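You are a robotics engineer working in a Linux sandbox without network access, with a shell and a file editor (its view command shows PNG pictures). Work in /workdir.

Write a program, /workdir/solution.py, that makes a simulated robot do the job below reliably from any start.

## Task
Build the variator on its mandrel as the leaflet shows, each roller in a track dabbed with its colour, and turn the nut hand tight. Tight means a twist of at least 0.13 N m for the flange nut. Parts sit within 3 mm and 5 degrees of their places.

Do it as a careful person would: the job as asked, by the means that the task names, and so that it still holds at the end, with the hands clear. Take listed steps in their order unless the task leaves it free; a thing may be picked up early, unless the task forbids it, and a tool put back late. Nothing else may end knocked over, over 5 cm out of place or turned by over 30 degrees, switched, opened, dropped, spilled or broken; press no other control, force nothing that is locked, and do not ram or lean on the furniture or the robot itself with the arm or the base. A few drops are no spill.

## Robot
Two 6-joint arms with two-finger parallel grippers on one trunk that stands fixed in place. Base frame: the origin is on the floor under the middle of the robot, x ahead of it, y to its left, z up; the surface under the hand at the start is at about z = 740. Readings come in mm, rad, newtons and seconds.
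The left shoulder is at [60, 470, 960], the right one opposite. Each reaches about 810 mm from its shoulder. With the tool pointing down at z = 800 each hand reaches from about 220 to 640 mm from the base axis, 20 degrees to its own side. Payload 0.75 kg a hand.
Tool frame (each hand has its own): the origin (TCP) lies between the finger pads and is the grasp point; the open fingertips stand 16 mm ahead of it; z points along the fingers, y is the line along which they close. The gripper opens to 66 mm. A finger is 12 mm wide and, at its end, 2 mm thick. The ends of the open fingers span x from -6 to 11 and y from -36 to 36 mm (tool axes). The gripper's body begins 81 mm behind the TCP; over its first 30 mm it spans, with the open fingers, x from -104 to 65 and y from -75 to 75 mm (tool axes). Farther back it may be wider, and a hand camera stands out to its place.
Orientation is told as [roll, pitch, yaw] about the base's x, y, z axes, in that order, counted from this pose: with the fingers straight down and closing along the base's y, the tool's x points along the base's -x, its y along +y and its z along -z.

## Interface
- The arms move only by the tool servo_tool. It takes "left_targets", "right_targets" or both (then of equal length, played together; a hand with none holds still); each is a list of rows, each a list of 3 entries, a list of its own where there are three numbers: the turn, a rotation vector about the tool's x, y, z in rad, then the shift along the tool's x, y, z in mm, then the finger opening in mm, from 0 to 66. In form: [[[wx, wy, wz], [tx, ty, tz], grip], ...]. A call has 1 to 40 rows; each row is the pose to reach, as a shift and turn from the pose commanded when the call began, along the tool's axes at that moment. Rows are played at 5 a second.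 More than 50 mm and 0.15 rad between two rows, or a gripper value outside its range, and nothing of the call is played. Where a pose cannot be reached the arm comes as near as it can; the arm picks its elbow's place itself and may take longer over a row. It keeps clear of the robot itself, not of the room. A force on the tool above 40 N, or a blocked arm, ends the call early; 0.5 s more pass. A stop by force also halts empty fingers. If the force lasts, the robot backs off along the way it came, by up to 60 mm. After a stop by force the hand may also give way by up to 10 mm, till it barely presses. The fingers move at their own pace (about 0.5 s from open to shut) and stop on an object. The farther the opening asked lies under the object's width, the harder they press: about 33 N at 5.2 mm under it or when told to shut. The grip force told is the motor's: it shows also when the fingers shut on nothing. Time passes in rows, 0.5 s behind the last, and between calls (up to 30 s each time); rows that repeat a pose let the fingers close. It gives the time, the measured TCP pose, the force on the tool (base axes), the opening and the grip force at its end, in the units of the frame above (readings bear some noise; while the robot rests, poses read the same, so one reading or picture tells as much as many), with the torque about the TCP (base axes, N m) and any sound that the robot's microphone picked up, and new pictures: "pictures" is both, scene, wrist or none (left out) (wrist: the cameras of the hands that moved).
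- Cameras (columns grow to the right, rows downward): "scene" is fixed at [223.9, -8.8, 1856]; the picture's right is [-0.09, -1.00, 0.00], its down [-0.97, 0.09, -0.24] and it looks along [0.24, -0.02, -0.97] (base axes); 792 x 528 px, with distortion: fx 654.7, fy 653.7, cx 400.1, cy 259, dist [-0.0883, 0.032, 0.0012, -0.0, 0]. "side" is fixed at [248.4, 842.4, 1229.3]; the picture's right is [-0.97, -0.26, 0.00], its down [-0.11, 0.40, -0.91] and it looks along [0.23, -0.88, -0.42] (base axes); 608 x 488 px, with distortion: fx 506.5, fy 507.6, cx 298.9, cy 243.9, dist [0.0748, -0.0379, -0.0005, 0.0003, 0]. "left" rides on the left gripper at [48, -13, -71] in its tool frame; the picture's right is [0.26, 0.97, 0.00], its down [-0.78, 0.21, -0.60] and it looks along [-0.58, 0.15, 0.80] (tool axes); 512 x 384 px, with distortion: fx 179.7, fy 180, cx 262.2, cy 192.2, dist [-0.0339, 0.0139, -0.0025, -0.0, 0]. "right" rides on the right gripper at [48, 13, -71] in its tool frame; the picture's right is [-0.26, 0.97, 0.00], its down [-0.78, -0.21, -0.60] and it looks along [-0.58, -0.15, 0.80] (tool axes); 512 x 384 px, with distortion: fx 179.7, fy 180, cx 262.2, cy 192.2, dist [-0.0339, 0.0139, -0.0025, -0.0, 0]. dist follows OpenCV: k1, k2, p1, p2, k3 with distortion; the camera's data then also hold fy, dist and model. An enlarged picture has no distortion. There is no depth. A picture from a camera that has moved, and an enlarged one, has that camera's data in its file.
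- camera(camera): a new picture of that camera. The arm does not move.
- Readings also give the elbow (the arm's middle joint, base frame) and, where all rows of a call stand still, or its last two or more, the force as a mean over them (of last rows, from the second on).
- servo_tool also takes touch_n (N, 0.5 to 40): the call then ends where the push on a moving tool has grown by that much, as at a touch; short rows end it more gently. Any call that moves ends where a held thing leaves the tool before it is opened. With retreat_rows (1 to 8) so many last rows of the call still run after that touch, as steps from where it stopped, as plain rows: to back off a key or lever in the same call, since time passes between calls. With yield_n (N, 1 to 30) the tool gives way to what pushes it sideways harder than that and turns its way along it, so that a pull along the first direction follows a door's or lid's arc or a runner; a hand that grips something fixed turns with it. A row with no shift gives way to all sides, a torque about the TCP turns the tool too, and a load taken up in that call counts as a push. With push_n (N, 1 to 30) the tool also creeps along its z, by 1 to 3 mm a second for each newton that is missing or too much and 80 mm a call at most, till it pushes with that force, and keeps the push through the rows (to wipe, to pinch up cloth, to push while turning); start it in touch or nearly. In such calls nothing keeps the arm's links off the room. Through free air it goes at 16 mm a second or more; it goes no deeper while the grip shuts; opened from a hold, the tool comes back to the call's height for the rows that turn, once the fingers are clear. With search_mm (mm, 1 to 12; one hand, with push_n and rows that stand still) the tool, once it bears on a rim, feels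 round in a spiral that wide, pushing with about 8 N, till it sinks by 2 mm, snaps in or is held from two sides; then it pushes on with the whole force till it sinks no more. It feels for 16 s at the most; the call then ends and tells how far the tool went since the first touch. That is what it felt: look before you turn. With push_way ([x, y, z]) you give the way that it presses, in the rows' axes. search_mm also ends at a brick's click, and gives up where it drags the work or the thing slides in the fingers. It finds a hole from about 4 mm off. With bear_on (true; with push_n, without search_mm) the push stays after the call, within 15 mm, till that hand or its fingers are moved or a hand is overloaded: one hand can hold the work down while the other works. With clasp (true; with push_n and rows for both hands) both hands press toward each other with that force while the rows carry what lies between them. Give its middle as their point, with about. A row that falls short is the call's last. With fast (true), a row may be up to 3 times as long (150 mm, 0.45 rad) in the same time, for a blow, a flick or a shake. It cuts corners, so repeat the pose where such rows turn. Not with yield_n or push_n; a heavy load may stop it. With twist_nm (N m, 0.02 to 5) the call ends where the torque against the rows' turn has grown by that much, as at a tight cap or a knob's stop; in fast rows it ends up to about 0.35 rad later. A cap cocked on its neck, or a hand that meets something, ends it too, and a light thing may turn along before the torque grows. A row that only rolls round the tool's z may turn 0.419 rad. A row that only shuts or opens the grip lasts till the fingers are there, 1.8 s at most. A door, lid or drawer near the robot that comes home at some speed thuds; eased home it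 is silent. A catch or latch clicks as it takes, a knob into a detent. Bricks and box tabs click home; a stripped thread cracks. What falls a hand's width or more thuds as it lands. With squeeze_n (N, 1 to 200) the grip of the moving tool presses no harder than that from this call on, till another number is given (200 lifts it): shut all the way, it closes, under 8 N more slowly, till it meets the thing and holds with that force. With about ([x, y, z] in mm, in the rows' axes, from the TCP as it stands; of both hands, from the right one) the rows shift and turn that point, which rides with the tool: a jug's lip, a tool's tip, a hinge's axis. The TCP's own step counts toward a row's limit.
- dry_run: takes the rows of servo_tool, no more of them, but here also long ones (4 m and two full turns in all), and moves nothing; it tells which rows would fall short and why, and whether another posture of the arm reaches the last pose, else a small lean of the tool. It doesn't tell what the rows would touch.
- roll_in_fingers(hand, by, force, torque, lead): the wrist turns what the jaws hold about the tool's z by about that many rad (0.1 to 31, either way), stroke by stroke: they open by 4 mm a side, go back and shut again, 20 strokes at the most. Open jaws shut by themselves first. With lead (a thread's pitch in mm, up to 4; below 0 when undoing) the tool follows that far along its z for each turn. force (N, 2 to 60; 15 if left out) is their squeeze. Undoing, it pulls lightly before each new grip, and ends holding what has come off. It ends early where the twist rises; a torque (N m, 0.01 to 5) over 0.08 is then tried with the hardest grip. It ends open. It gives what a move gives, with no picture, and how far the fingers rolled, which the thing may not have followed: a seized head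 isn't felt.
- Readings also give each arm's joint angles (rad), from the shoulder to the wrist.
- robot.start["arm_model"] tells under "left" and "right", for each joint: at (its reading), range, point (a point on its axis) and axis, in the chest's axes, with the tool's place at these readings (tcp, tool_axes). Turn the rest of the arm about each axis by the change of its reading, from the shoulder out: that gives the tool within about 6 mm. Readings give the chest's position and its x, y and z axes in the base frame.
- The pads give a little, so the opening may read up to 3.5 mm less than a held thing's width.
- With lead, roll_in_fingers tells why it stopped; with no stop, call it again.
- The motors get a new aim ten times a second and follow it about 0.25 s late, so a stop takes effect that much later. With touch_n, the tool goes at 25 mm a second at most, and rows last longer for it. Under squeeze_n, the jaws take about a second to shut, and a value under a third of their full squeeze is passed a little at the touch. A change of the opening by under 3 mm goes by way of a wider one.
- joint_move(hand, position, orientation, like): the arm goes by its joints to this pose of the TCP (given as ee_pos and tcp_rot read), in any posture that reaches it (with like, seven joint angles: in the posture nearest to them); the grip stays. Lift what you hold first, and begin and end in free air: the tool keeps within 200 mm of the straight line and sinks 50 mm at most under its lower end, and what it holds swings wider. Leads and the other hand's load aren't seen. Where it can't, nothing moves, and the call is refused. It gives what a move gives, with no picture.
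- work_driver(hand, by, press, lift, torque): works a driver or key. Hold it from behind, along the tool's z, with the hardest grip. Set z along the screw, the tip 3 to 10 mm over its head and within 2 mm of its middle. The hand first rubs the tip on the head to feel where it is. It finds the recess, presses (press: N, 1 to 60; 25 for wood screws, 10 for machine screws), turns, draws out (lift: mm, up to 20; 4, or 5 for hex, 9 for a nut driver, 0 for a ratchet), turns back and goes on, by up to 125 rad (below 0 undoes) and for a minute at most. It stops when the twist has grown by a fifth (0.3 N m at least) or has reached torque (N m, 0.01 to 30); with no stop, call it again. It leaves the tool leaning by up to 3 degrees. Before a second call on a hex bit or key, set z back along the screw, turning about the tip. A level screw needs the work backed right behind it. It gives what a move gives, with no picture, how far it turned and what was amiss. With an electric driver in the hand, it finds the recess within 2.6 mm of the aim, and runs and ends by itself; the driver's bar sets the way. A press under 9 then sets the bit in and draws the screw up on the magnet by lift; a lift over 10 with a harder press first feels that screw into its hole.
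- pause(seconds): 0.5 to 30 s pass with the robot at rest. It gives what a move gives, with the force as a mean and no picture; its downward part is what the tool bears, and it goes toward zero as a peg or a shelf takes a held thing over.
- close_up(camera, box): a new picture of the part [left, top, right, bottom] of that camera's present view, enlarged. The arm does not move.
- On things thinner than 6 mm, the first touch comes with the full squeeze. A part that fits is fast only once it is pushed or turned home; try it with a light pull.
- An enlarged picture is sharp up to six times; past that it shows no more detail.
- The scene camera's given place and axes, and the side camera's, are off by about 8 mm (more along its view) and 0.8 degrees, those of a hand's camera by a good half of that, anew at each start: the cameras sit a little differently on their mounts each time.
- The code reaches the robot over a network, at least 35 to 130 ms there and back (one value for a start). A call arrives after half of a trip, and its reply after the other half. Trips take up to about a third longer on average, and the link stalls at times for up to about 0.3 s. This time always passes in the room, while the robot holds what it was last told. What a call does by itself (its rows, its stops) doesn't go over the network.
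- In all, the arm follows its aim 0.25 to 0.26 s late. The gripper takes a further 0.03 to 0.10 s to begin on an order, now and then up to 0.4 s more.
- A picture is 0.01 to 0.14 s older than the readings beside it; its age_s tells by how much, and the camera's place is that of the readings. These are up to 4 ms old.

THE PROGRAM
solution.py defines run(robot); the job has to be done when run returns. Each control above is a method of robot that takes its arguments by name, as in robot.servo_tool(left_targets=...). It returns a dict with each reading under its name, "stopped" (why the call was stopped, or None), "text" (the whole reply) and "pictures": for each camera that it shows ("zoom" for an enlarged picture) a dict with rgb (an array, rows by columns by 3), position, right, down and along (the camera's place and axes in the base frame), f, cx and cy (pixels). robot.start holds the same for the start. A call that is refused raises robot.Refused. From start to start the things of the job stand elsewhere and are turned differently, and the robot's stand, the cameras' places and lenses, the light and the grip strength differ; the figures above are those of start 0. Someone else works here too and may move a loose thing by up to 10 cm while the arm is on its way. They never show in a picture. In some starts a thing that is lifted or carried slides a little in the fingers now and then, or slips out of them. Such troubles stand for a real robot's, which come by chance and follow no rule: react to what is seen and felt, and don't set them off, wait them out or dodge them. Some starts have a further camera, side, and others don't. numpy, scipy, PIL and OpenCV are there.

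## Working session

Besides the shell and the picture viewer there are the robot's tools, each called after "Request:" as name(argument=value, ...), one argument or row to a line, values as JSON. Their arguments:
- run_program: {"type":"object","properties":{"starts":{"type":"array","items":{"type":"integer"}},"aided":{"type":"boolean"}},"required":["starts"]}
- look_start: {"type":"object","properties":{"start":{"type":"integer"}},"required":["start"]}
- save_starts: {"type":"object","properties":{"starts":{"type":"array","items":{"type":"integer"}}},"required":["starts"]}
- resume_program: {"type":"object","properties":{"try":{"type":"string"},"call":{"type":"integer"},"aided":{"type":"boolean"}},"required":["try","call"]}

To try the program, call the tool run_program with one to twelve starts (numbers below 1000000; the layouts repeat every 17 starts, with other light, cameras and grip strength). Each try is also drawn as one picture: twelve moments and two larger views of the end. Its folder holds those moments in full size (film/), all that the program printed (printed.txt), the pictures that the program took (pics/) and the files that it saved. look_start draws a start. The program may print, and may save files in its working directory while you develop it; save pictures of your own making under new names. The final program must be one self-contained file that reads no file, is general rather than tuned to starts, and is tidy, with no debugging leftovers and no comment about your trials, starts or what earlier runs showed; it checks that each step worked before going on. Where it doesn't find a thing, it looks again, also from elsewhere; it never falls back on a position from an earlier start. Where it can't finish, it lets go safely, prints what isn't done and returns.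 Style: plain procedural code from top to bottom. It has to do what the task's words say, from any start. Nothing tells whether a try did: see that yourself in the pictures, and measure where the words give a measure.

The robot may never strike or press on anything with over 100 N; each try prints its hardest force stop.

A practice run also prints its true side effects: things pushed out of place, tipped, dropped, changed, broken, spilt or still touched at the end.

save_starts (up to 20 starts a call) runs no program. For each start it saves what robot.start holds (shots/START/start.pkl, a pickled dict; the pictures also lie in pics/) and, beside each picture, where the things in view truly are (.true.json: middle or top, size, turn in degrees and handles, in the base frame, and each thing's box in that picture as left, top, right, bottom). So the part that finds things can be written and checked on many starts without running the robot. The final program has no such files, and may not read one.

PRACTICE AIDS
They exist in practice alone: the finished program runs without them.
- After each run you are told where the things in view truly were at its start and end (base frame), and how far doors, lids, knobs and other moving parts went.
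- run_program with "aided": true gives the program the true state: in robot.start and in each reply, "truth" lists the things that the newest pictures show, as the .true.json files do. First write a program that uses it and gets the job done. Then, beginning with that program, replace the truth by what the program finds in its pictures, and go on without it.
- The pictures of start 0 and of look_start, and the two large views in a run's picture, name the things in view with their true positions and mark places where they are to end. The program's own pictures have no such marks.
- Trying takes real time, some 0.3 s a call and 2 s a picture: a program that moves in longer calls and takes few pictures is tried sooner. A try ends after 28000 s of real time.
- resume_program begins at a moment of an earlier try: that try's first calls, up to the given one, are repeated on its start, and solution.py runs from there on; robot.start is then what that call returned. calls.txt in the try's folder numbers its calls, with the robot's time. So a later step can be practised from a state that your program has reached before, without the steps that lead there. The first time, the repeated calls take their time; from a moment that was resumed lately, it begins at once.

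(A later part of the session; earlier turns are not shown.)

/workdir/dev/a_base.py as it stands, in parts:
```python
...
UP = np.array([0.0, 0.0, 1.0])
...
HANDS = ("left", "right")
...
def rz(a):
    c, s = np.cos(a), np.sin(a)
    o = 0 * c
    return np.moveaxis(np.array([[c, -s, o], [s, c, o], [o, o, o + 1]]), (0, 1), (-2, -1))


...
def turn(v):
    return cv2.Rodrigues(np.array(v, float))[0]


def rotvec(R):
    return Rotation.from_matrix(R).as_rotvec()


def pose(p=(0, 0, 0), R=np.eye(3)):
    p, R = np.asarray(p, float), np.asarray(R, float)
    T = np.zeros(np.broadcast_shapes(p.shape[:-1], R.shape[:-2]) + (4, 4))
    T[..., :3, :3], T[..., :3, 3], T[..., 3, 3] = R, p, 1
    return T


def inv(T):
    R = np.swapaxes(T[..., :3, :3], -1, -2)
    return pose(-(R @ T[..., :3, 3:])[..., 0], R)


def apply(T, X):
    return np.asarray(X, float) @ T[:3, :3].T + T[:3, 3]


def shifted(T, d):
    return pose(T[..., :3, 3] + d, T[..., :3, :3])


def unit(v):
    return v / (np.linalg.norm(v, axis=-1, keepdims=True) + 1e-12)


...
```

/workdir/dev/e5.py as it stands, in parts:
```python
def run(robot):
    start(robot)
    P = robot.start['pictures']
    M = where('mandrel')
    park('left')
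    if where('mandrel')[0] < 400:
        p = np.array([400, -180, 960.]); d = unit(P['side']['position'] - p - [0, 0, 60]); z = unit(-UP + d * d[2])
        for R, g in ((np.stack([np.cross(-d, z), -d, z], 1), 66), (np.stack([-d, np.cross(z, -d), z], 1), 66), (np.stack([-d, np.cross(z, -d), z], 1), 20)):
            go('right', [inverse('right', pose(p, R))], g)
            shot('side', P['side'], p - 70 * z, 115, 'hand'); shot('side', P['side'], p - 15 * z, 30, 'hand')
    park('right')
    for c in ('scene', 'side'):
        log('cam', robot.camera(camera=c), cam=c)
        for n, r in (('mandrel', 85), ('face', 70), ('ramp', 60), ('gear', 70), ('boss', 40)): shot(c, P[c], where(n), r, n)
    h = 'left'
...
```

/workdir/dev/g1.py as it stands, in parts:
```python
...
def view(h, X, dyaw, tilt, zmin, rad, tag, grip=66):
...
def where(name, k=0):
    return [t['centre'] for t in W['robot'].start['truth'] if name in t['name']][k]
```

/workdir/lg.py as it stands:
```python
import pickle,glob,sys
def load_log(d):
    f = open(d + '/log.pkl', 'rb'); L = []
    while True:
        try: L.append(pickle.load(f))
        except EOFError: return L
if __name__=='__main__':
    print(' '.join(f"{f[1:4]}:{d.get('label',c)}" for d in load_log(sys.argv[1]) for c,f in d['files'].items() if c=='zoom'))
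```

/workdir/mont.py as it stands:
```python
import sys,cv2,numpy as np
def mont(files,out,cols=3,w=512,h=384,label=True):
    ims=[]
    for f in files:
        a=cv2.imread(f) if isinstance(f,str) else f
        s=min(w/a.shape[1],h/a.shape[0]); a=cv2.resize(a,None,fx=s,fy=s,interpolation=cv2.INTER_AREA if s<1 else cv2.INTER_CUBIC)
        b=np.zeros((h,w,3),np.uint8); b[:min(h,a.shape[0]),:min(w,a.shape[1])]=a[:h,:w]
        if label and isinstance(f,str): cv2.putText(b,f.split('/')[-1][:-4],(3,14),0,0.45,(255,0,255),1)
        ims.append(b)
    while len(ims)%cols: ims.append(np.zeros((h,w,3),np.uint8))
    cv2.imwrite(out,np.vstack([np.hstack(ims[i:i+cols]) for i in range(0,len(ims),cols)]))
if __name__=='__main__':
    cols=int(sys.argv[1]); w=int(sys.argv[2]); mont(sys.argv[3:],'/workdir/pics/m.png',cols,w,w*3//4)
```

View /workdir/pics/m.png

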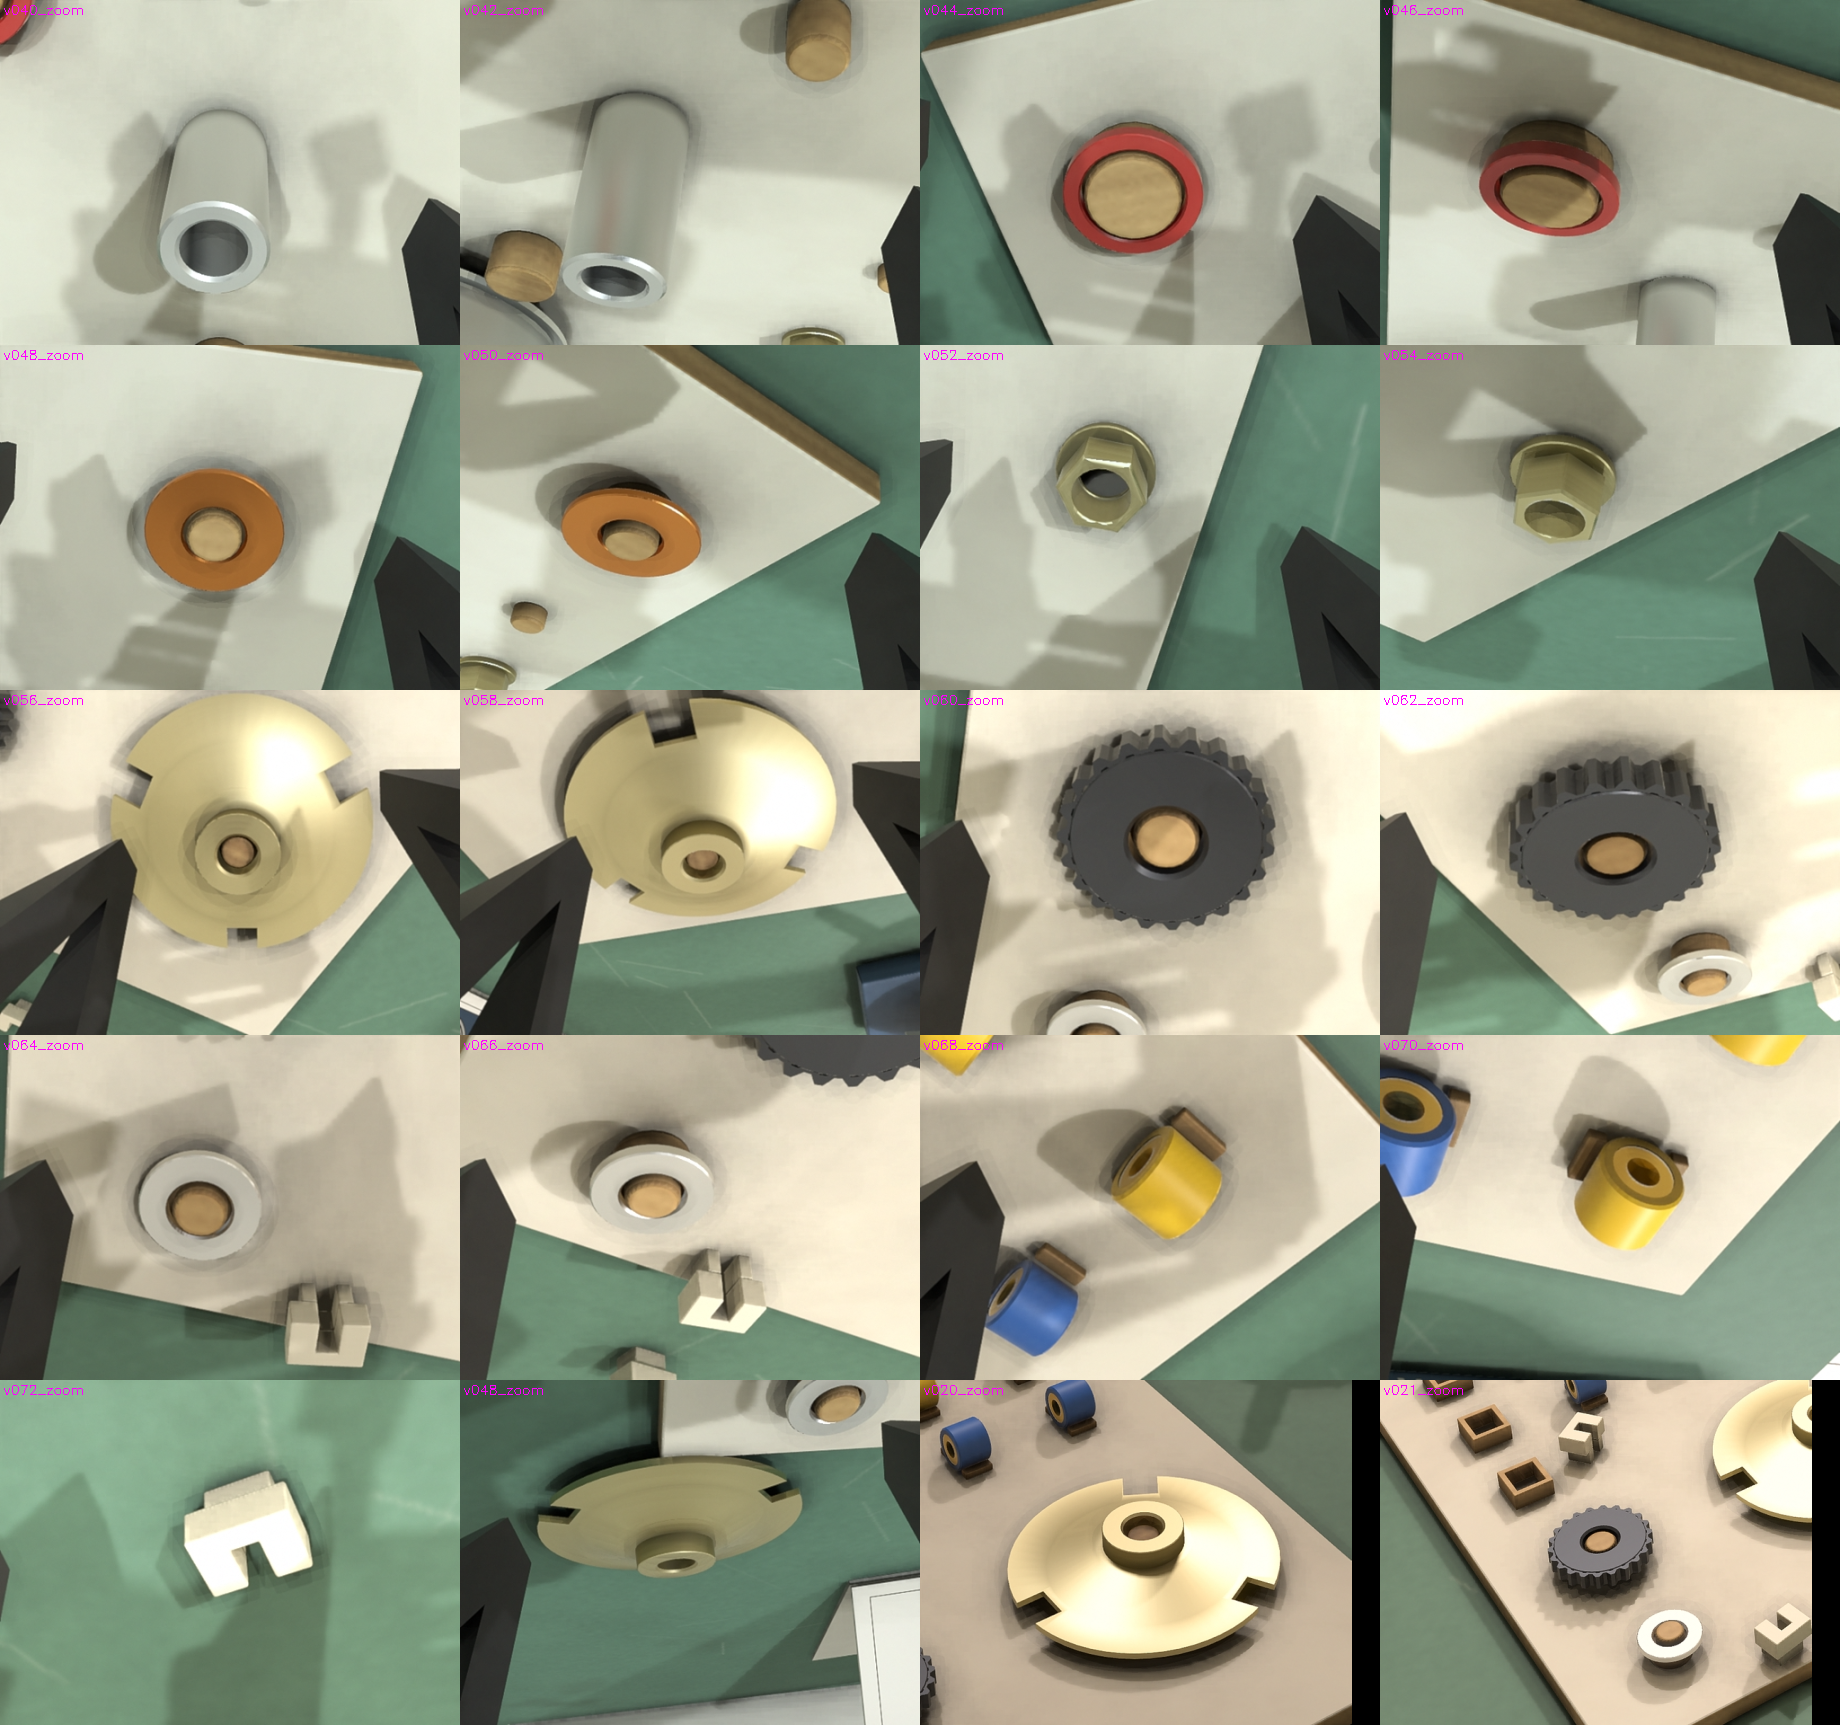

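```bash
cd /workdir; cat > dev/b_shape.py <<'E'


# ---------------------------------------------------------------- shapes

BLOCK_EDGES = np.array([(0, 1), (1, 2), (2, 3), (3, 0), (4, 5), (5, 6), (6, 7), (7, 4), (0, 4), (1, 5), (2, 6), (3, 7)])
BLOCK_FACES = np.array([(0, 1, 2), (4, 5, 6), (0, 1, 5), (1, 2, 6), (2, 3, 7), (3, 0, 4)])


def block(x0, x1, y0, y1, z0, z1, yaw=0.0):
    """The eight corners of a box, lower four first, turned about z."""
    return np.array([(x, y, z) for z in (z0, z1) for x, y in ((x0, y0), (x1, y0), (x1, y1), (x0, y1))], float) @ rz(yaw).T


def outline(points, closed=True):
    points = np.array(points, float)
    return [(points[k - 1], points[k]) for k in range(0 if closed else 1, len(points))]


def shape(tubes=(), blocks=(), circles=(), sides=(), lines=(), step=1.0):
    """A solid (tubes and convex blocks) with points along the edges that show in a picture.

    tubes: inner radius, outer radius, z0, z1[, x, y]; circles: radius, z[, x, y[, first and last angle]];
    sides: radius, z0, z1[, x, y] of round walls, whose outlines depend on the view; lines: pairs of points."""
    X, D, S = [np.zeros((0, 3))], [np.zeros((0, 3))], [np.zeros((0, 4))]
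    for c in circles:
        r, z, x, y, a0, a1 = tuple(c) + (0, 0, 0, 0, 0, 2 * np.pi)[len(c):]
        n = max(6, round((a1 - a0) * round(r) / step))
        a = a0 + (a1 - a0) * (np.arange(n) + 0.5) / n
        X.append(np.stack([x + r * np.cos(a), y + r * np.sin(a), z + 0 * a], 1))
        D.append(np.stack([-np.sin(a), np.cos(a), 0 * a], 1))
    for a, b in lines:
        a, b = np.array(a, float), np.array(b, float)
        n = max(1, round(round(np.linalg.norm(b - a)) / step))
        X.append(a + np.outer((np.arange(n) + 0.5) / n, b - a))
        D.append(np.tile(unit(b - a), (n, 1)))
    for s in sides:
        r, z0, z1, x, y = (tuple(s) + (0, 0))[:5]
        n = max(1, round(round(z1 - z0) / step))
        S += [[(x, y, z0 + (z1 - z0) * (k + 0.5) / n, r * sign) for k in range(n) for sign in (-1, 1)]]
    corners = np.array(blocks, float).reshape(-1, 8, 3)
    F = corners[:, BLOCK_FACES]
    normal = unit(np.cross(F[:, :, 1] - F[:, :, 0], F[:, :, 2] - F[:, :, 0]))
    normal *= np.sign(((F[:, :, 0] - corners.mean(1)[:, None]) * normal).sum(2))[..., None]
    tubes = np.array([(tuple(t) + (0, 0))[:6] for t in tubes], float).reshape(-1, 6)
    a = np.arange(24) * np.pi / 12
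    hull = np.vstack([corners.reshape(-1, 3)] + [np.stack([x + r * np.cos(a), y + r * np.sin(a), z + 0 * a], 1)
                                                 for _, r, z0, z1, x, y in tubes for z in (z0, z1)])
    middle = (hull.min(0) + hull.max(0)) / 2
    return dict(X=np.vstack(X), D=np.vstack(D), sides=np.vstack(S), tubes=tubes, normal=normal,
                offset=(normal * F[:, :, 0]).sum(2), hull=hull, middle=middle, step=step,
                radius=np.linalg.norm(hull - middle, axis=1).max())


def distance(m, X):
    """How far points lie outside a shape (below zero inside), in the shape's frame."""
    d = np.full(len(X), 1e3)
    for r0, r1, z0, z1, x, y in m["tubes"]:
        r = np.hypot(X[:, 0] - x, X[:, 1] - y)
        a = np.maximum(r - r1, r0 - r) if r0 else r - r1
        b = np.maximum(z0 - X[:, 2], X[:, 2] - z1)
        d = np.minimum(d, np.where((a > 0) & (b > 0), np.hypot(a, b), np.maximum(a, b)))
    for normal, offset in zip(m["normal"], m["offset"]):
        d = np.minimum(d, (normal @ X.T - offset[:, None]).max(0))
    return d


def hidden(m, X, eye, shrink=0.15):
    """Which points the shape hides from the eye, both given in the shape's frame."""
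    V = unit(eye - X) + 1e-9
    far = np.linalg.norm(eye - X, axis=1)
    out = np.zeros(len(X), bool)
    a = V[:, 0] ** 2 + V[:, 1] ** 2
    for r0, r1, z0, z1, x, y in m["tubes"]:
        px, py = X[:, 0] - x, X[:, 1] - y
        mid = -(px * V[:, 0] + py * V[:, 1]) / a
        miss = (px + mid * V[:, 0]) ** 2 + (py + mid * V[:, 1]) ** 2
        outer = np.sqrt(np.maximum((r1 - shrink) ** 2 - miss, 0) / a)
        inner = np.sqrt(np.maximum((r0 + shrink) ** 2 * (r0 > 0) - miss, 0) / a)
        ta, tb = (z0 + shrink - X[:, 2]) / V[:, 2], (z1 - shrink - X[:, 2]) / V[:, 2]
        t0 = np.maximum(np.maximum(np.minimum(ta, tb), mid - outer), 0)
        t1 = np.minimum(np.minimum(np.maximum(ta, tb), mid + outer), far)
        out |= (t1 > t0) & ((t0 < mid - inner) | (t1 > mid + inner))
    if len(m["normal"]):
        rate = m["normal"] @ V.T
        t = (m["offset"][..., None] - shrink - m["normal"] @ X.T) / rate
        t0 = np.where(rate < 0, t, 0).max(1).clip(0)
        out |= (np.minimum(np.where(rate > 0, t, 1e9).min(1), far) > t0).any(0)
    return out


def edge_points(m, eye):
    """All edge points of a shape with their directions, the outlines of its round walls included."""
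    s = m["sides"]
    v = eye[:2] - s[:, :2]
    a = np.arctan2(v[:, 1], v[:, 0]) + np.sign(s[:, 3]) * np.arccos(np.minimum(np.abs(s[:, 3]) / np.hypot(*v.T), 1))
    walls = s[:, :3] + np.abs(s[:, 3:]) * np.stack([np.cos(a), np.sin(a), 0 * a], 1)
    return np.vstack([m["X"], walls]), np.vstack([m["D"], np.tile(UP, (len(s), 1))])
E
cat > dev/c_fit.py <<'E'


# ---------------------------------------------------------------- fitting shapes to pictures

def make_view(picture, T):
    rgb = picture["rgb"]
    soft = cv2.GaussianBlur(rgb.astype(np.float32), (0, 0), 0.9)
    gx, gy = cv2.Sobel(soft, -1, 1, 0, scale=0.125), cv2.Sobel(soft, -1, 0, 1, scale=0.125)
    grain = np.median(np.sqrt((gx[::4, ::4] ** 2).sum(2))) + 0.15
    return dict(rgb=soft, gx=gx, gy=gy, grain=grain, T=T, f=picture["f"], c=np.array([picture["cx"], picture["cy"]]),
                size=np.array(rgb.shape[1::-1]), fingers=[])


def project(v, X):
    Y = apply(inv(v["T"]), X)
    return v["c"] + v["f"] * Y[..., :2] / np.maximum(Y[..., 2:], 1.0), Y[..., 2]


def ray(v, u):
    u = np.asarray(u, float)
    return unit(np.concatenate([(u - v["c"]) / v["f"], np.ones(u.shape[:-1] + (1,))], -1)) @ v["T"][:3, :3].T


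def on_level(v, u, z):
    d = ray(v, u)
    return v["T"][:3, 3] + d * (z - v["T"][2, 3]) / np.minimum(d[..., 2:], -1e-3)


def in_sight(v, X, others):
    """Which points lie in the picture and are hidden neither by the fingers nor by the other shapes."""
    u, depth = project(v, X)
    ok = (depth > 10) & (u > 3).all(1) & (u < v["size"] - 4).all(1)
    eye = v["T"][:3, 3]
    for m, T, shrink in v["fingers"] + [(m, T, 0.15) for m, T in others]:
        to_shape = inv(T)
        d, e = X[ok] - eye, apply(T, m["middle"]) - eye
        along = np.clip(d @ e / (d * d).sum(1), 0, 1)
        k = np.flatnonzero(ok)[np.linalg.norm(d * along[:, None] - e, axis=1) < m["radius"] - shrink]
        if len(k):
            ok[k] = ~hidden(m, apply(to_shape, X[k]), apply(to_shape, eye), shrink)
    return ok


def seen_edges(v, m, T, others=()):
    X, D = edge_points(m, apply(inv(T), v["T"][:3, 3]))
    ok = in_sight(v, apply(T, X), [(m, T)] + list(others))
    return X[ok], D[ok]


def edge_lines(v, X, D):
    """Where edge points fall in the picture, and the normals of their edges there."""
    u, depth = project(v, X)
    t = unit(project(v, X + 0.1 * D)[0] - u)
    return u, np.stack([-t[:, 1], t[:, 0]], 1), depth


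def sample(image, u):
    u = u.astype(np.float32)
    return cv2.remap(image, u[..., 0], u[..., 1], cv2.INTER_LINEAR, borderMode=cv2.BORDER_REPLICATE)


def match_edges(v, u, n, sigma):
    """For each edge point, the likeliest edge of the picture along its normal: its offset and its weight."""
    reach = int(2.5 * sigma + 2)
    s = np.arange(-reach, reach + 1.0)
    at = u[:, None] + s[:, None] * n[:, None]
    gx, gy = sample(v["gx"], at), sample(v["gy"], at)
    nx, ny = n[:, :1, None], n[:, 1:, None]
    g = np.linalg.norm(gx * nx + gy * ny, axis=2)
    astray = np.linalg.norm(gy * nx - gx * ny, axis=2)
    a, b, c = g[:, :-2], g[:, 1:-1], g[:, 2:]
    peak = (b >= a) & (b > c) & (astray[:, 1:-1] < 0.6 * b)
    offset = s[1:-1] + np.clip(0.5 * (a - c) / np.minimum(a - 2 * b + c, -1e-6), -0.5, 0.5)
    weight = peak * b * b / (b * b + (5 * v["grain"]) ** 2) * np.exp(-0.5 * (offset / sigma) ** 2)
    k = np.arange(len(u)), weight.argmax(1)
    return offset[k], weight[k]


def edge_jacobian(v, X, u, n, depth, pivot):
    """How the edges move along their normals when the shape shifts or turns about the pivot."""
    w = (u - v["c"]) / v["f"]
    g = np.column_stack([n, -(n * w).sum(1)]) * (v["f"] / depth)[:, None] @ v["T"][:3, :3].T
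    return np.hstack([g, np.cross(X - pivot, g)])


def nudge(T, d, pivot):
    R = turn(d[3:])
    return pose(pivot + d[:3] + R @ (T[:3, 3] - pivot), R @ T[:3, :3])


def spread(xy, z, tilt, yaw):
    """The weights of a belief about a pose, from its spreads in mm and degrees."""
    return np.diag(1 / np.r_[xy, xy, z, np.radians([tilt, tilt, yaw])] ** 2)


def fit(views, m, T, belief, others=(), sigmas=(4, 2.5, 1.6, 1.1, 1.0), expected=None):
    """Moves a shape till its edges lie on those of the pictures.

    Gives the pose, the share of its edges that were found, how many were in sight, and the weights of the result."""
    expected = T if expected is None else expected
    score, count, H = 0.0, 0, np.zeros((6, 6))
    for k, sigma in enumerate(sigmas):
        if k % 2 == 0:
            seen = [seen_edges(v, m, T, others) for v in views]
        count = sum(len(X) for X, _ in seen)
        if count < 8:
            return T, 0.0, count, H
        for _ in range(2):
            pivot = apply(T, m["middle"])
            H, b, score = np.zeros((6, 6)), np.zeros(6), 0.0
            for v, (X, D) in zip(views, seen):
                if len(X):
                    X = apply(T, X)
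                    u, n, depth = edge_lines(v, X, D @ T[:3, :3].T)
                    offset, weight = match_edges(v, u, n, sigma)
                    J = edge_jacobian(v, X, u, n, depth, pivot)
                    score += weight.sum() / count
                    weight = weight * min(1, 60 / len(X)) / (0.25 * sigma ** 2 + (0.06 * v["f"] / depth) ** 2)
                    H += J.T * weight @ J
                    b += J.T * weight @ offset
            back = np.r_[apply(expected, m["middle"]) - pivot, cv2.Rodrigues(expected[:3, :3] @ T[:3, :3].T)[0][:, 0]]
            T = nudge(T, np.linalg.solve(H + belief, b + belief @ back), pivot)
    return T, score, count, H


def edge_maps(v, shrink):
    """How strongly the picture, made smaller, shows an edge near each pixel, for each of eight directions."""
    if ("maps", shrink) not in v:
        small = cv2.resize(v["rgb"], None, fx=1 / shrink, fy=1 / shrink, interpolation=cv2.INTER_AREA)
        gx, gy = cv2.Sobel(small, -1, 1, 0, scale=0.125), cv2.Sobel(small, -1, 0, 1, scale=0.125)
        xx, yy, xy = (gx * gx).sum(2), (gy * gy).sum(2), (gx * gy).sum(2)
        power = xx + yy + 1e-6
        floor = (5 * v["grain"] * np.sqrt(shrink)) ** 2
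        strength = power / (power + floor + 0.35 * cv2.dilate(power, np.ones((5, 5))))
        maps = []
        for a in np.arange(8) * np.pi / 4:
            agree = np.maximum(((xx - yy) * np.float32(np.cos(a)) + 2 * xy * np.float32(np.sin(a))) / power, 0)
            near = cv2.GaussianBlur(strength * agree ** 2, (0, 0), 0.7)
            maps.append(near - 0.6 * cv2.blur(near, (9, 9)))
        v["maps", shrink] = np.array(maps)
    return v["maps", shrink]


def search(v, m, guesses, reach, others=(), shrink=2, most=120):
    """Slides each guessed pose up to reach mm across the picture; gives (score, pose), best first."""
    found = []
    maps = edge_maps(v, shrink)
    for T in guesses:
        X, D = seen_edges(v, m, T, others)
        if len(X) < 8:
            continue
        k = np.linspace(0, len(X) - 1, min(most, len(X))).astype(int)
        u, n, depth = edge_lines(v, apply(T, X[k]), D[k] @ T[:3, :3].T)
        r = int(min(reach * v["f"] / np.median(depth) / shrink, 90)) + 1
        if ("padded", shrink, r) not in v:
            v["padded", shrink, r] = np.pad(maps, ((0, 0), (r + 1, r + 1), (r + 1, r + 1)))
        padded = v["padded", shrink, r]
        total = np.zeros((2 * r + 1, 2 * r + 1), np.float32)
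        way = np.round(np.arctan2(n[:, 1], n[:, 0]) * 8 / np.pi).astype(int) % 8
        for w, (x, y) in zip(way, np.round((u + 0.5) / shrink - 0.5).astype(int) + 1):
            total += padded[w, y:y + 2 * r + 1, x:x + 2 * r + 1]
        y, x = np.unravel_index(total.argmax(), total.shape)
        middle = apply(T, m["middle"])
        to = project(v, middle)[0] + np.array([x - r, y - r]) * shrink
        found.append((total[y, x] / len(k), shifted(T, slide(v, middle, to))))
    return sorted(found, key=lambda f: -f[0])


def slide(v, X, u):
    """The shift that brings a point to a pixel: level where the view is steep enough, else across the view."""
    d, eye = ray(v, u), v["T"][:3, 3]
    return (on_level(v, u, X[2]) if d[2] < -0.35 else eye + d * np.linalg.norm(X - eye)) - X
E
cat > dv.py <<'E'
import sys,glob,pickle
import numpy as np,cv2
from lg import load_log
from mont import mont
np.set_printoptions(linewidth=200,suppress=True,precision=2)
for f in ('a_base','b_shape','c_fit'): exec(open(f'/workdir/dev/{f}.py').read())
def camT(p):
    u,_,vt=np.linalg.svd(np.stack([p['right'],p['down'],p['along']],1)); return pose(p['position'],u@vt)
def loadview(run,n):
    for d in load_log(run):
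        for c,f in d['files'].items():
            if int(f[1:4])==n:
                p=dict(d['pictures'][c]); im=cv2.imread(f'{run}/{f}')[...,::-1]
                if 'dist' in p:
                    K=np.array([[p['f'],0,p['cx']],[0,p['fy'],p['cy']],[0,0,1]]); K2=K.copy(); K2[1,1]=p['f']
                    im=cv2.undistort(im,K,p['dist'],None,K2)
                p['rgb']=im; v=make_view(p,camT(p)); v['raw']=im; v['name']=f'{run[-2:]}/{n}'; v['cam']=d.get('cam',c); return v
def draw(v,items,scale=1,others=()):
    im=cv2.resize(np.ascontiguousarray(v['raw'][...,::-1]),None,fx=scale,fy=scale,interpolation=cv2.INTER_CUBIC)
    for m,T in items:
        X,D=seen_edges(v,m,T,others)
        if len(X)==0: continue
        u,n,_=edge_lines(v,apply(T,X),D@T[:3,:3].T); o,w=match_edges(v,u,n,1.0)
        for p,ww in zip(u,w): cv2.circle(im,tuple((((p+0.5)*scale-0.5)*16).astype(int)),14,(0,255,0) if ww>0.4 else (255,0,255),-1,cv2.LINE_AA,4)
    cv2.putText(im,v.get('name',''),(3,14),0,0.5,(0,0,255),1)
    return im
E
cat > meas.py <<'E'
from dv import *
third=2*np.pi/3
def mandrel(p):
    b=block(-75,75,-65,65,0,p['hb'])
    return shape(tubes=[(0,p['R'],p['z0'],p['z1']),(0,40,p['z1'],p['z1']+3),(0,22,p['z1'],p['z1']+7),(0,7.5,50,p['zs']),(0,5.6,120,p['zt']),(0,48,p['hb']+12,p['z0'])],blocks=[b],
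      circles=[(p['R'],p['z1']),(p['R'],p['z0']),(p['rs'],p['zc']),(p['rs'],p['zs']),(p['rt'],p['zt'])],sides=[(p['rs'],p['zc'],p['zs']),(p['rth'],p['zs']+2,p['zt']-1)],lines=b[BLOCK_EDGES],step=2)
mandrel.p=dict(hb=16,R=58,z0=44,z1=46.5,zc=57,zs=122,zt=137.5,rs=7.5,rt=5.2,rth=5.7)
def pulley(p):
    ribs=[block(p['r0'],p['r1'],-p['rw'],p['rw'],15,p['rz'],k*third) for k in range(3)]
    lines=[e for b in ribs for e in b[BLOCK_EDGES[4:]]]
    dabs=[]
    for k in range(6):
        a=np.pi/6+k*np.pi/3; t=np.arange(12)*np.pi/6
        dabs+=outline((np.stack([p['dr']+p['dd']*np.cos(t)*np.cos(p['da']/10),p['dd']*np.sin(t),p['dz']+p['dd']*np.cos(t)*np.sin(p['da']/10)],1))@rz(a).T)
    return shape(tubes=[(p['Ri'],p['Ro'],12,p['zr']),(12.4,p['Rf'],p['f0'],p['f1']),(p['hi'],p['ho'],0,p['hz'])],blocks=ribs,
      circles=[(p['Ri'],p['zr']),(p['Ro'],p['zr']),(p['Rf'],p['f0']),(p['Rf'],p['f1']),(p['Ro'],p['f1']),(p['hi'],p['hz']),(p['ho'],p['hz'])],sides=[(p['Ro'],p['f1'],p['zr']),(p['ho'],26,p['hz'])],lines=lines+dabs,step=2)
pulley.p=dict(Ri=53,Ro=56,zr=37,Rf=59,f0=11,f1=13,hi=12.8,ho=16,hz=37,r0=43,r1=53,rw=1.6,rz=45,dr=44,dz=27,dd=4.5,da=7.8)
def setup(model,run,ns,c,z,yaws,reach=35):
    m=model(model.p); out=[]
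    for n in ns:
        v=loadview(run,n)
        if v['cam'] in HANDS: v['T']=sagged(v)
        G=[pose([c[0],c[1],z],rz(np.radians(y))) for y in yaws]
        best=None
        for s,T in search(v,m,G,reach,shrink=4)[:3]:
            r=fit([v],m,T,spread(10,6,3,10),sigmas=(10,8,6,4,3,2,1.5))
            if best is None or r[1]>best[1]: best=r
        out.append([v,best[0]]); print(v['name'],best[1].round(2),best[0][:3,3]-[c[0],c[1],z],np.degrees(rotvec(best[0][:3,:3])))
    return out
def sagged(v): return v['T']
def adjust(model,obs,fixed=(),sigmas=(5,4,3,3,2,2,1.5,1.2,1,1),belief=None,wp=0.3):
    p=dict(model.p); keys=[k for k in p if k not in fixed]; nk=len(keys)
    belief=spread(10,10,5,10) if belief is None else belief
    for sg in sigmas:
        m=model(p); ms=[]
        for k in keys:
            for e in (0.01,-0.01):
                mm=model({**p,k:p[k]+e})
                if len(mm['X'])==len(m['X']) and len(mm['sides'])==len(m['sides']): break
            ms.append((mm,e))
        A=np.eye(nk)*wp; B=np.zeros(nk); keep=[]; sc=[]
        for o in obs:
            v,T=o; eye=apply(inv(T),v['T'][:3,3]); X,D=edge_points(m,eye); ok=in_sight(v,apply(T,X),[(m,T)])
            Xw=apply(T,X[ok]); u,n,dep=edge_lines(v,Xw,D[ok]@T[:3,:3].T); off,w=match_edges(v,u,n,sg); sc.append(w.mean())
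            piv=apply(T,m['middle']); J=edge_jacobian(v,Xw,u,n,dep,piv)
            K=np.stack([(((edge_points(mm,eye)[0]-X)[ok]/e)@T[:3,:3].T*J[:,:3]).sum(1) for mm,e in ms],1)
            w=w/(0.25*sg*sg); H=J.T*w@J+belief; C=J.T*w@K; b=J.T*w@off; Hi=np.linalg.inv(H)
            A+=K.T*w@K-C.T@Hi@C; B+=K.T*w@off-C.T@Hi@b; keep.append((Hi,C,b,piv))
        d=np.linalg.solve(A,B)
        for o,(Hi,C,b,piv) in zip(obs,keep): o[1]=nudge(o[1],Hi@(b-C@d),piv)
        for k,x in zip(keys,d): p[k]+=x
    sd=dict(zip(keys,np.sqrt(np.diag(np.linalg.inv(A)))))
    print(model.__name__,' '.join(f"{k}={p[k]:.2f}"+(f"({sd[k]:.2f})" if k in sd and sd[k]>0.06 else '') for k in p),np.array(sc))
    model.p=p; return model(p)
A,B='runs/009_start13','runs/009_start11'
E
cat > m1.py <<'E'
from meas import *
o=setup(mandrel,A,[12,18,24,26,23,25],(358,22),740,[1])+setup(mandrel,B,[6,12,18,20,17,19],(466,61),740,[-17])
m=adjust(mandrel,o)
for v,T in o: print(v['name'],T[:3,3],np.degrees(rotvec(T[:3,:3])))
mont([draw(v,[(m,T)]) for v,T in o[:4]+o[6:8]],'pics/m.png',3,600,450)
E
python3 m1.py
```

```text
13/12 0.55 [ 2.51 28.62 14.42] [-0.03 -1.01  3.59]
13/18 0.59 [2.33 1.37 8.36] [0.29 0.62 0.96]
13/24 0.71 [ 4.34 -5.03  7.87] [ 0.47 -2.8  -1.4 ]
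13/26 0.59 [-4.43 -9.59  7.55] [ 0.38 -2.04 -1.89]
13/23 0.74 [ 4.12 -5.44  6.9 ] [ 0.15 -2.89 -1.33]
13/25 0.58 [-3.8  -9.51  7.03] [ 0.67 -2.42 -2.65]
11/6 0.53 [-13.01 -15.81   2.37] [ -1.79   0.1  -17.43]
11/12 0.57 [-6.55  5.44  7.07] [ -0.27  -0.01 -21.17]
11/18 0.65 [ 4.5  -3.69 10.86] [  0.23  -5.77 -19.09]
11/20 0.4 [  2.97 -10.88   4.44] [ -2.89  -5.1  -21.77]
11/17 0.76 [ 4.64 -3.65  9.98] [  0.3   -6.03 -19.61]
11/19 0.65 [-7.47 -6.81  9.82] [  0.67  -4.13 -20.49]
mandrel hb=12.47 R=59.17 z0=45.55 z1=47.90 zc=57.51(1.83) zs=122.36 zt=135.25 rs=6.34 rt=4.98 rth=5.88 [0.8  0.78 0.8  0.7  0.79 0.61 0.78 0.83 0.78 0.43 0.81 0.69]
13/12 [364.82  39.74 745.98] [ 0.21 -1.09  1.37]
13/18 [351.34  32.44 740.01] [0.11 0.52 0.8 ]
13/24 [362.58  16.75 744.43] [ 1.3  -1.78 -1.38]
13/26 [354.21  11.86 745.04] [ 0.99 -1.56 -2.34]
13/23 [362.25  16.54 743.98] [ 1.18 -1.75 -1.32]
13/25 [354.3   11.76 744.74] [ 1.05 -1.62 -2.2 ]
11/6 [454.1   47.96 745.45] [ -0.86   0.26 -17.65]
11/12 [466.07  55.21 737.99] [ -0.2    0.14 -17.18]
11/18 [470.78  58.16 748.1 ] [  1.48  -4.07 -19.32]
11/20 [461.97  52.48 746.63] [ -0.24  -2.97 -22.23]
11/17 [470.87  57.85 747.79] [  1.33  -4.47 -19.43]
11/19 [459.61  54.19 747.59] [  1.42  -3.57 -20.55]
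```

View /workdir/pics/m.png

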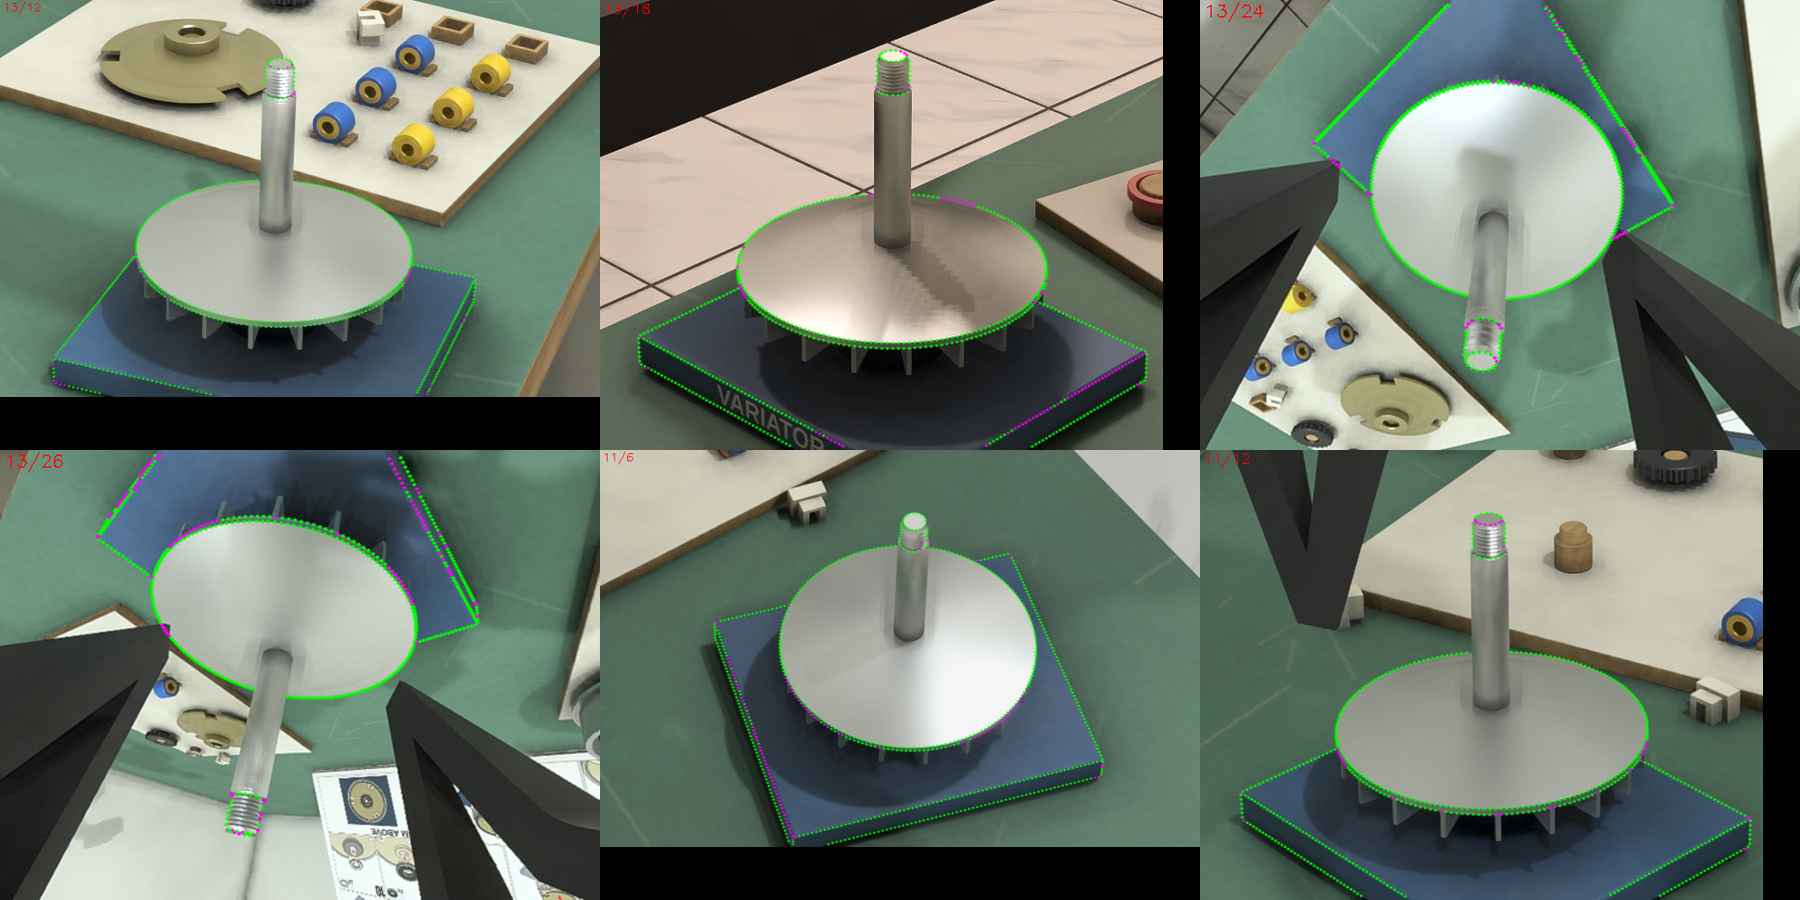

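```bash
cd /workdir; ls; wc -l dev/*.py *.py; ls runs
```

```text
an1.py
an2.py
an3.py
an4.py
dev
dv.py
lg.py
m1.py
meas.py
mont.py
pics
plot.py
runs
shots
show_truth.py
solution.py
start0
   86 dev/a_base.py
   97 dev/b_shape.py
  172 dev/c_fit.py
   18 dev/e1.py
   19 dev/e2.py
   20 dev/e3.py
   24 dev/e4.py
   31 dev/e5.py
   75 dev/g1.py
   84 dev/lib0.py
   27 an1.py
   13 an2.py
   37 an3.py
    6 an4.py
   26 dv.py
    8 lg.py
    5 m1.py
   55 meas.py
   13 mont.py
   18 plot.py
    9 show_truth.py
  192 solution.py
 1035 total
002_start15
003_start15
004_start15
006_start1
006_start15
006_start2
006_start3
007_start15
008_start11
008_start13
009_start11
009_start13
```

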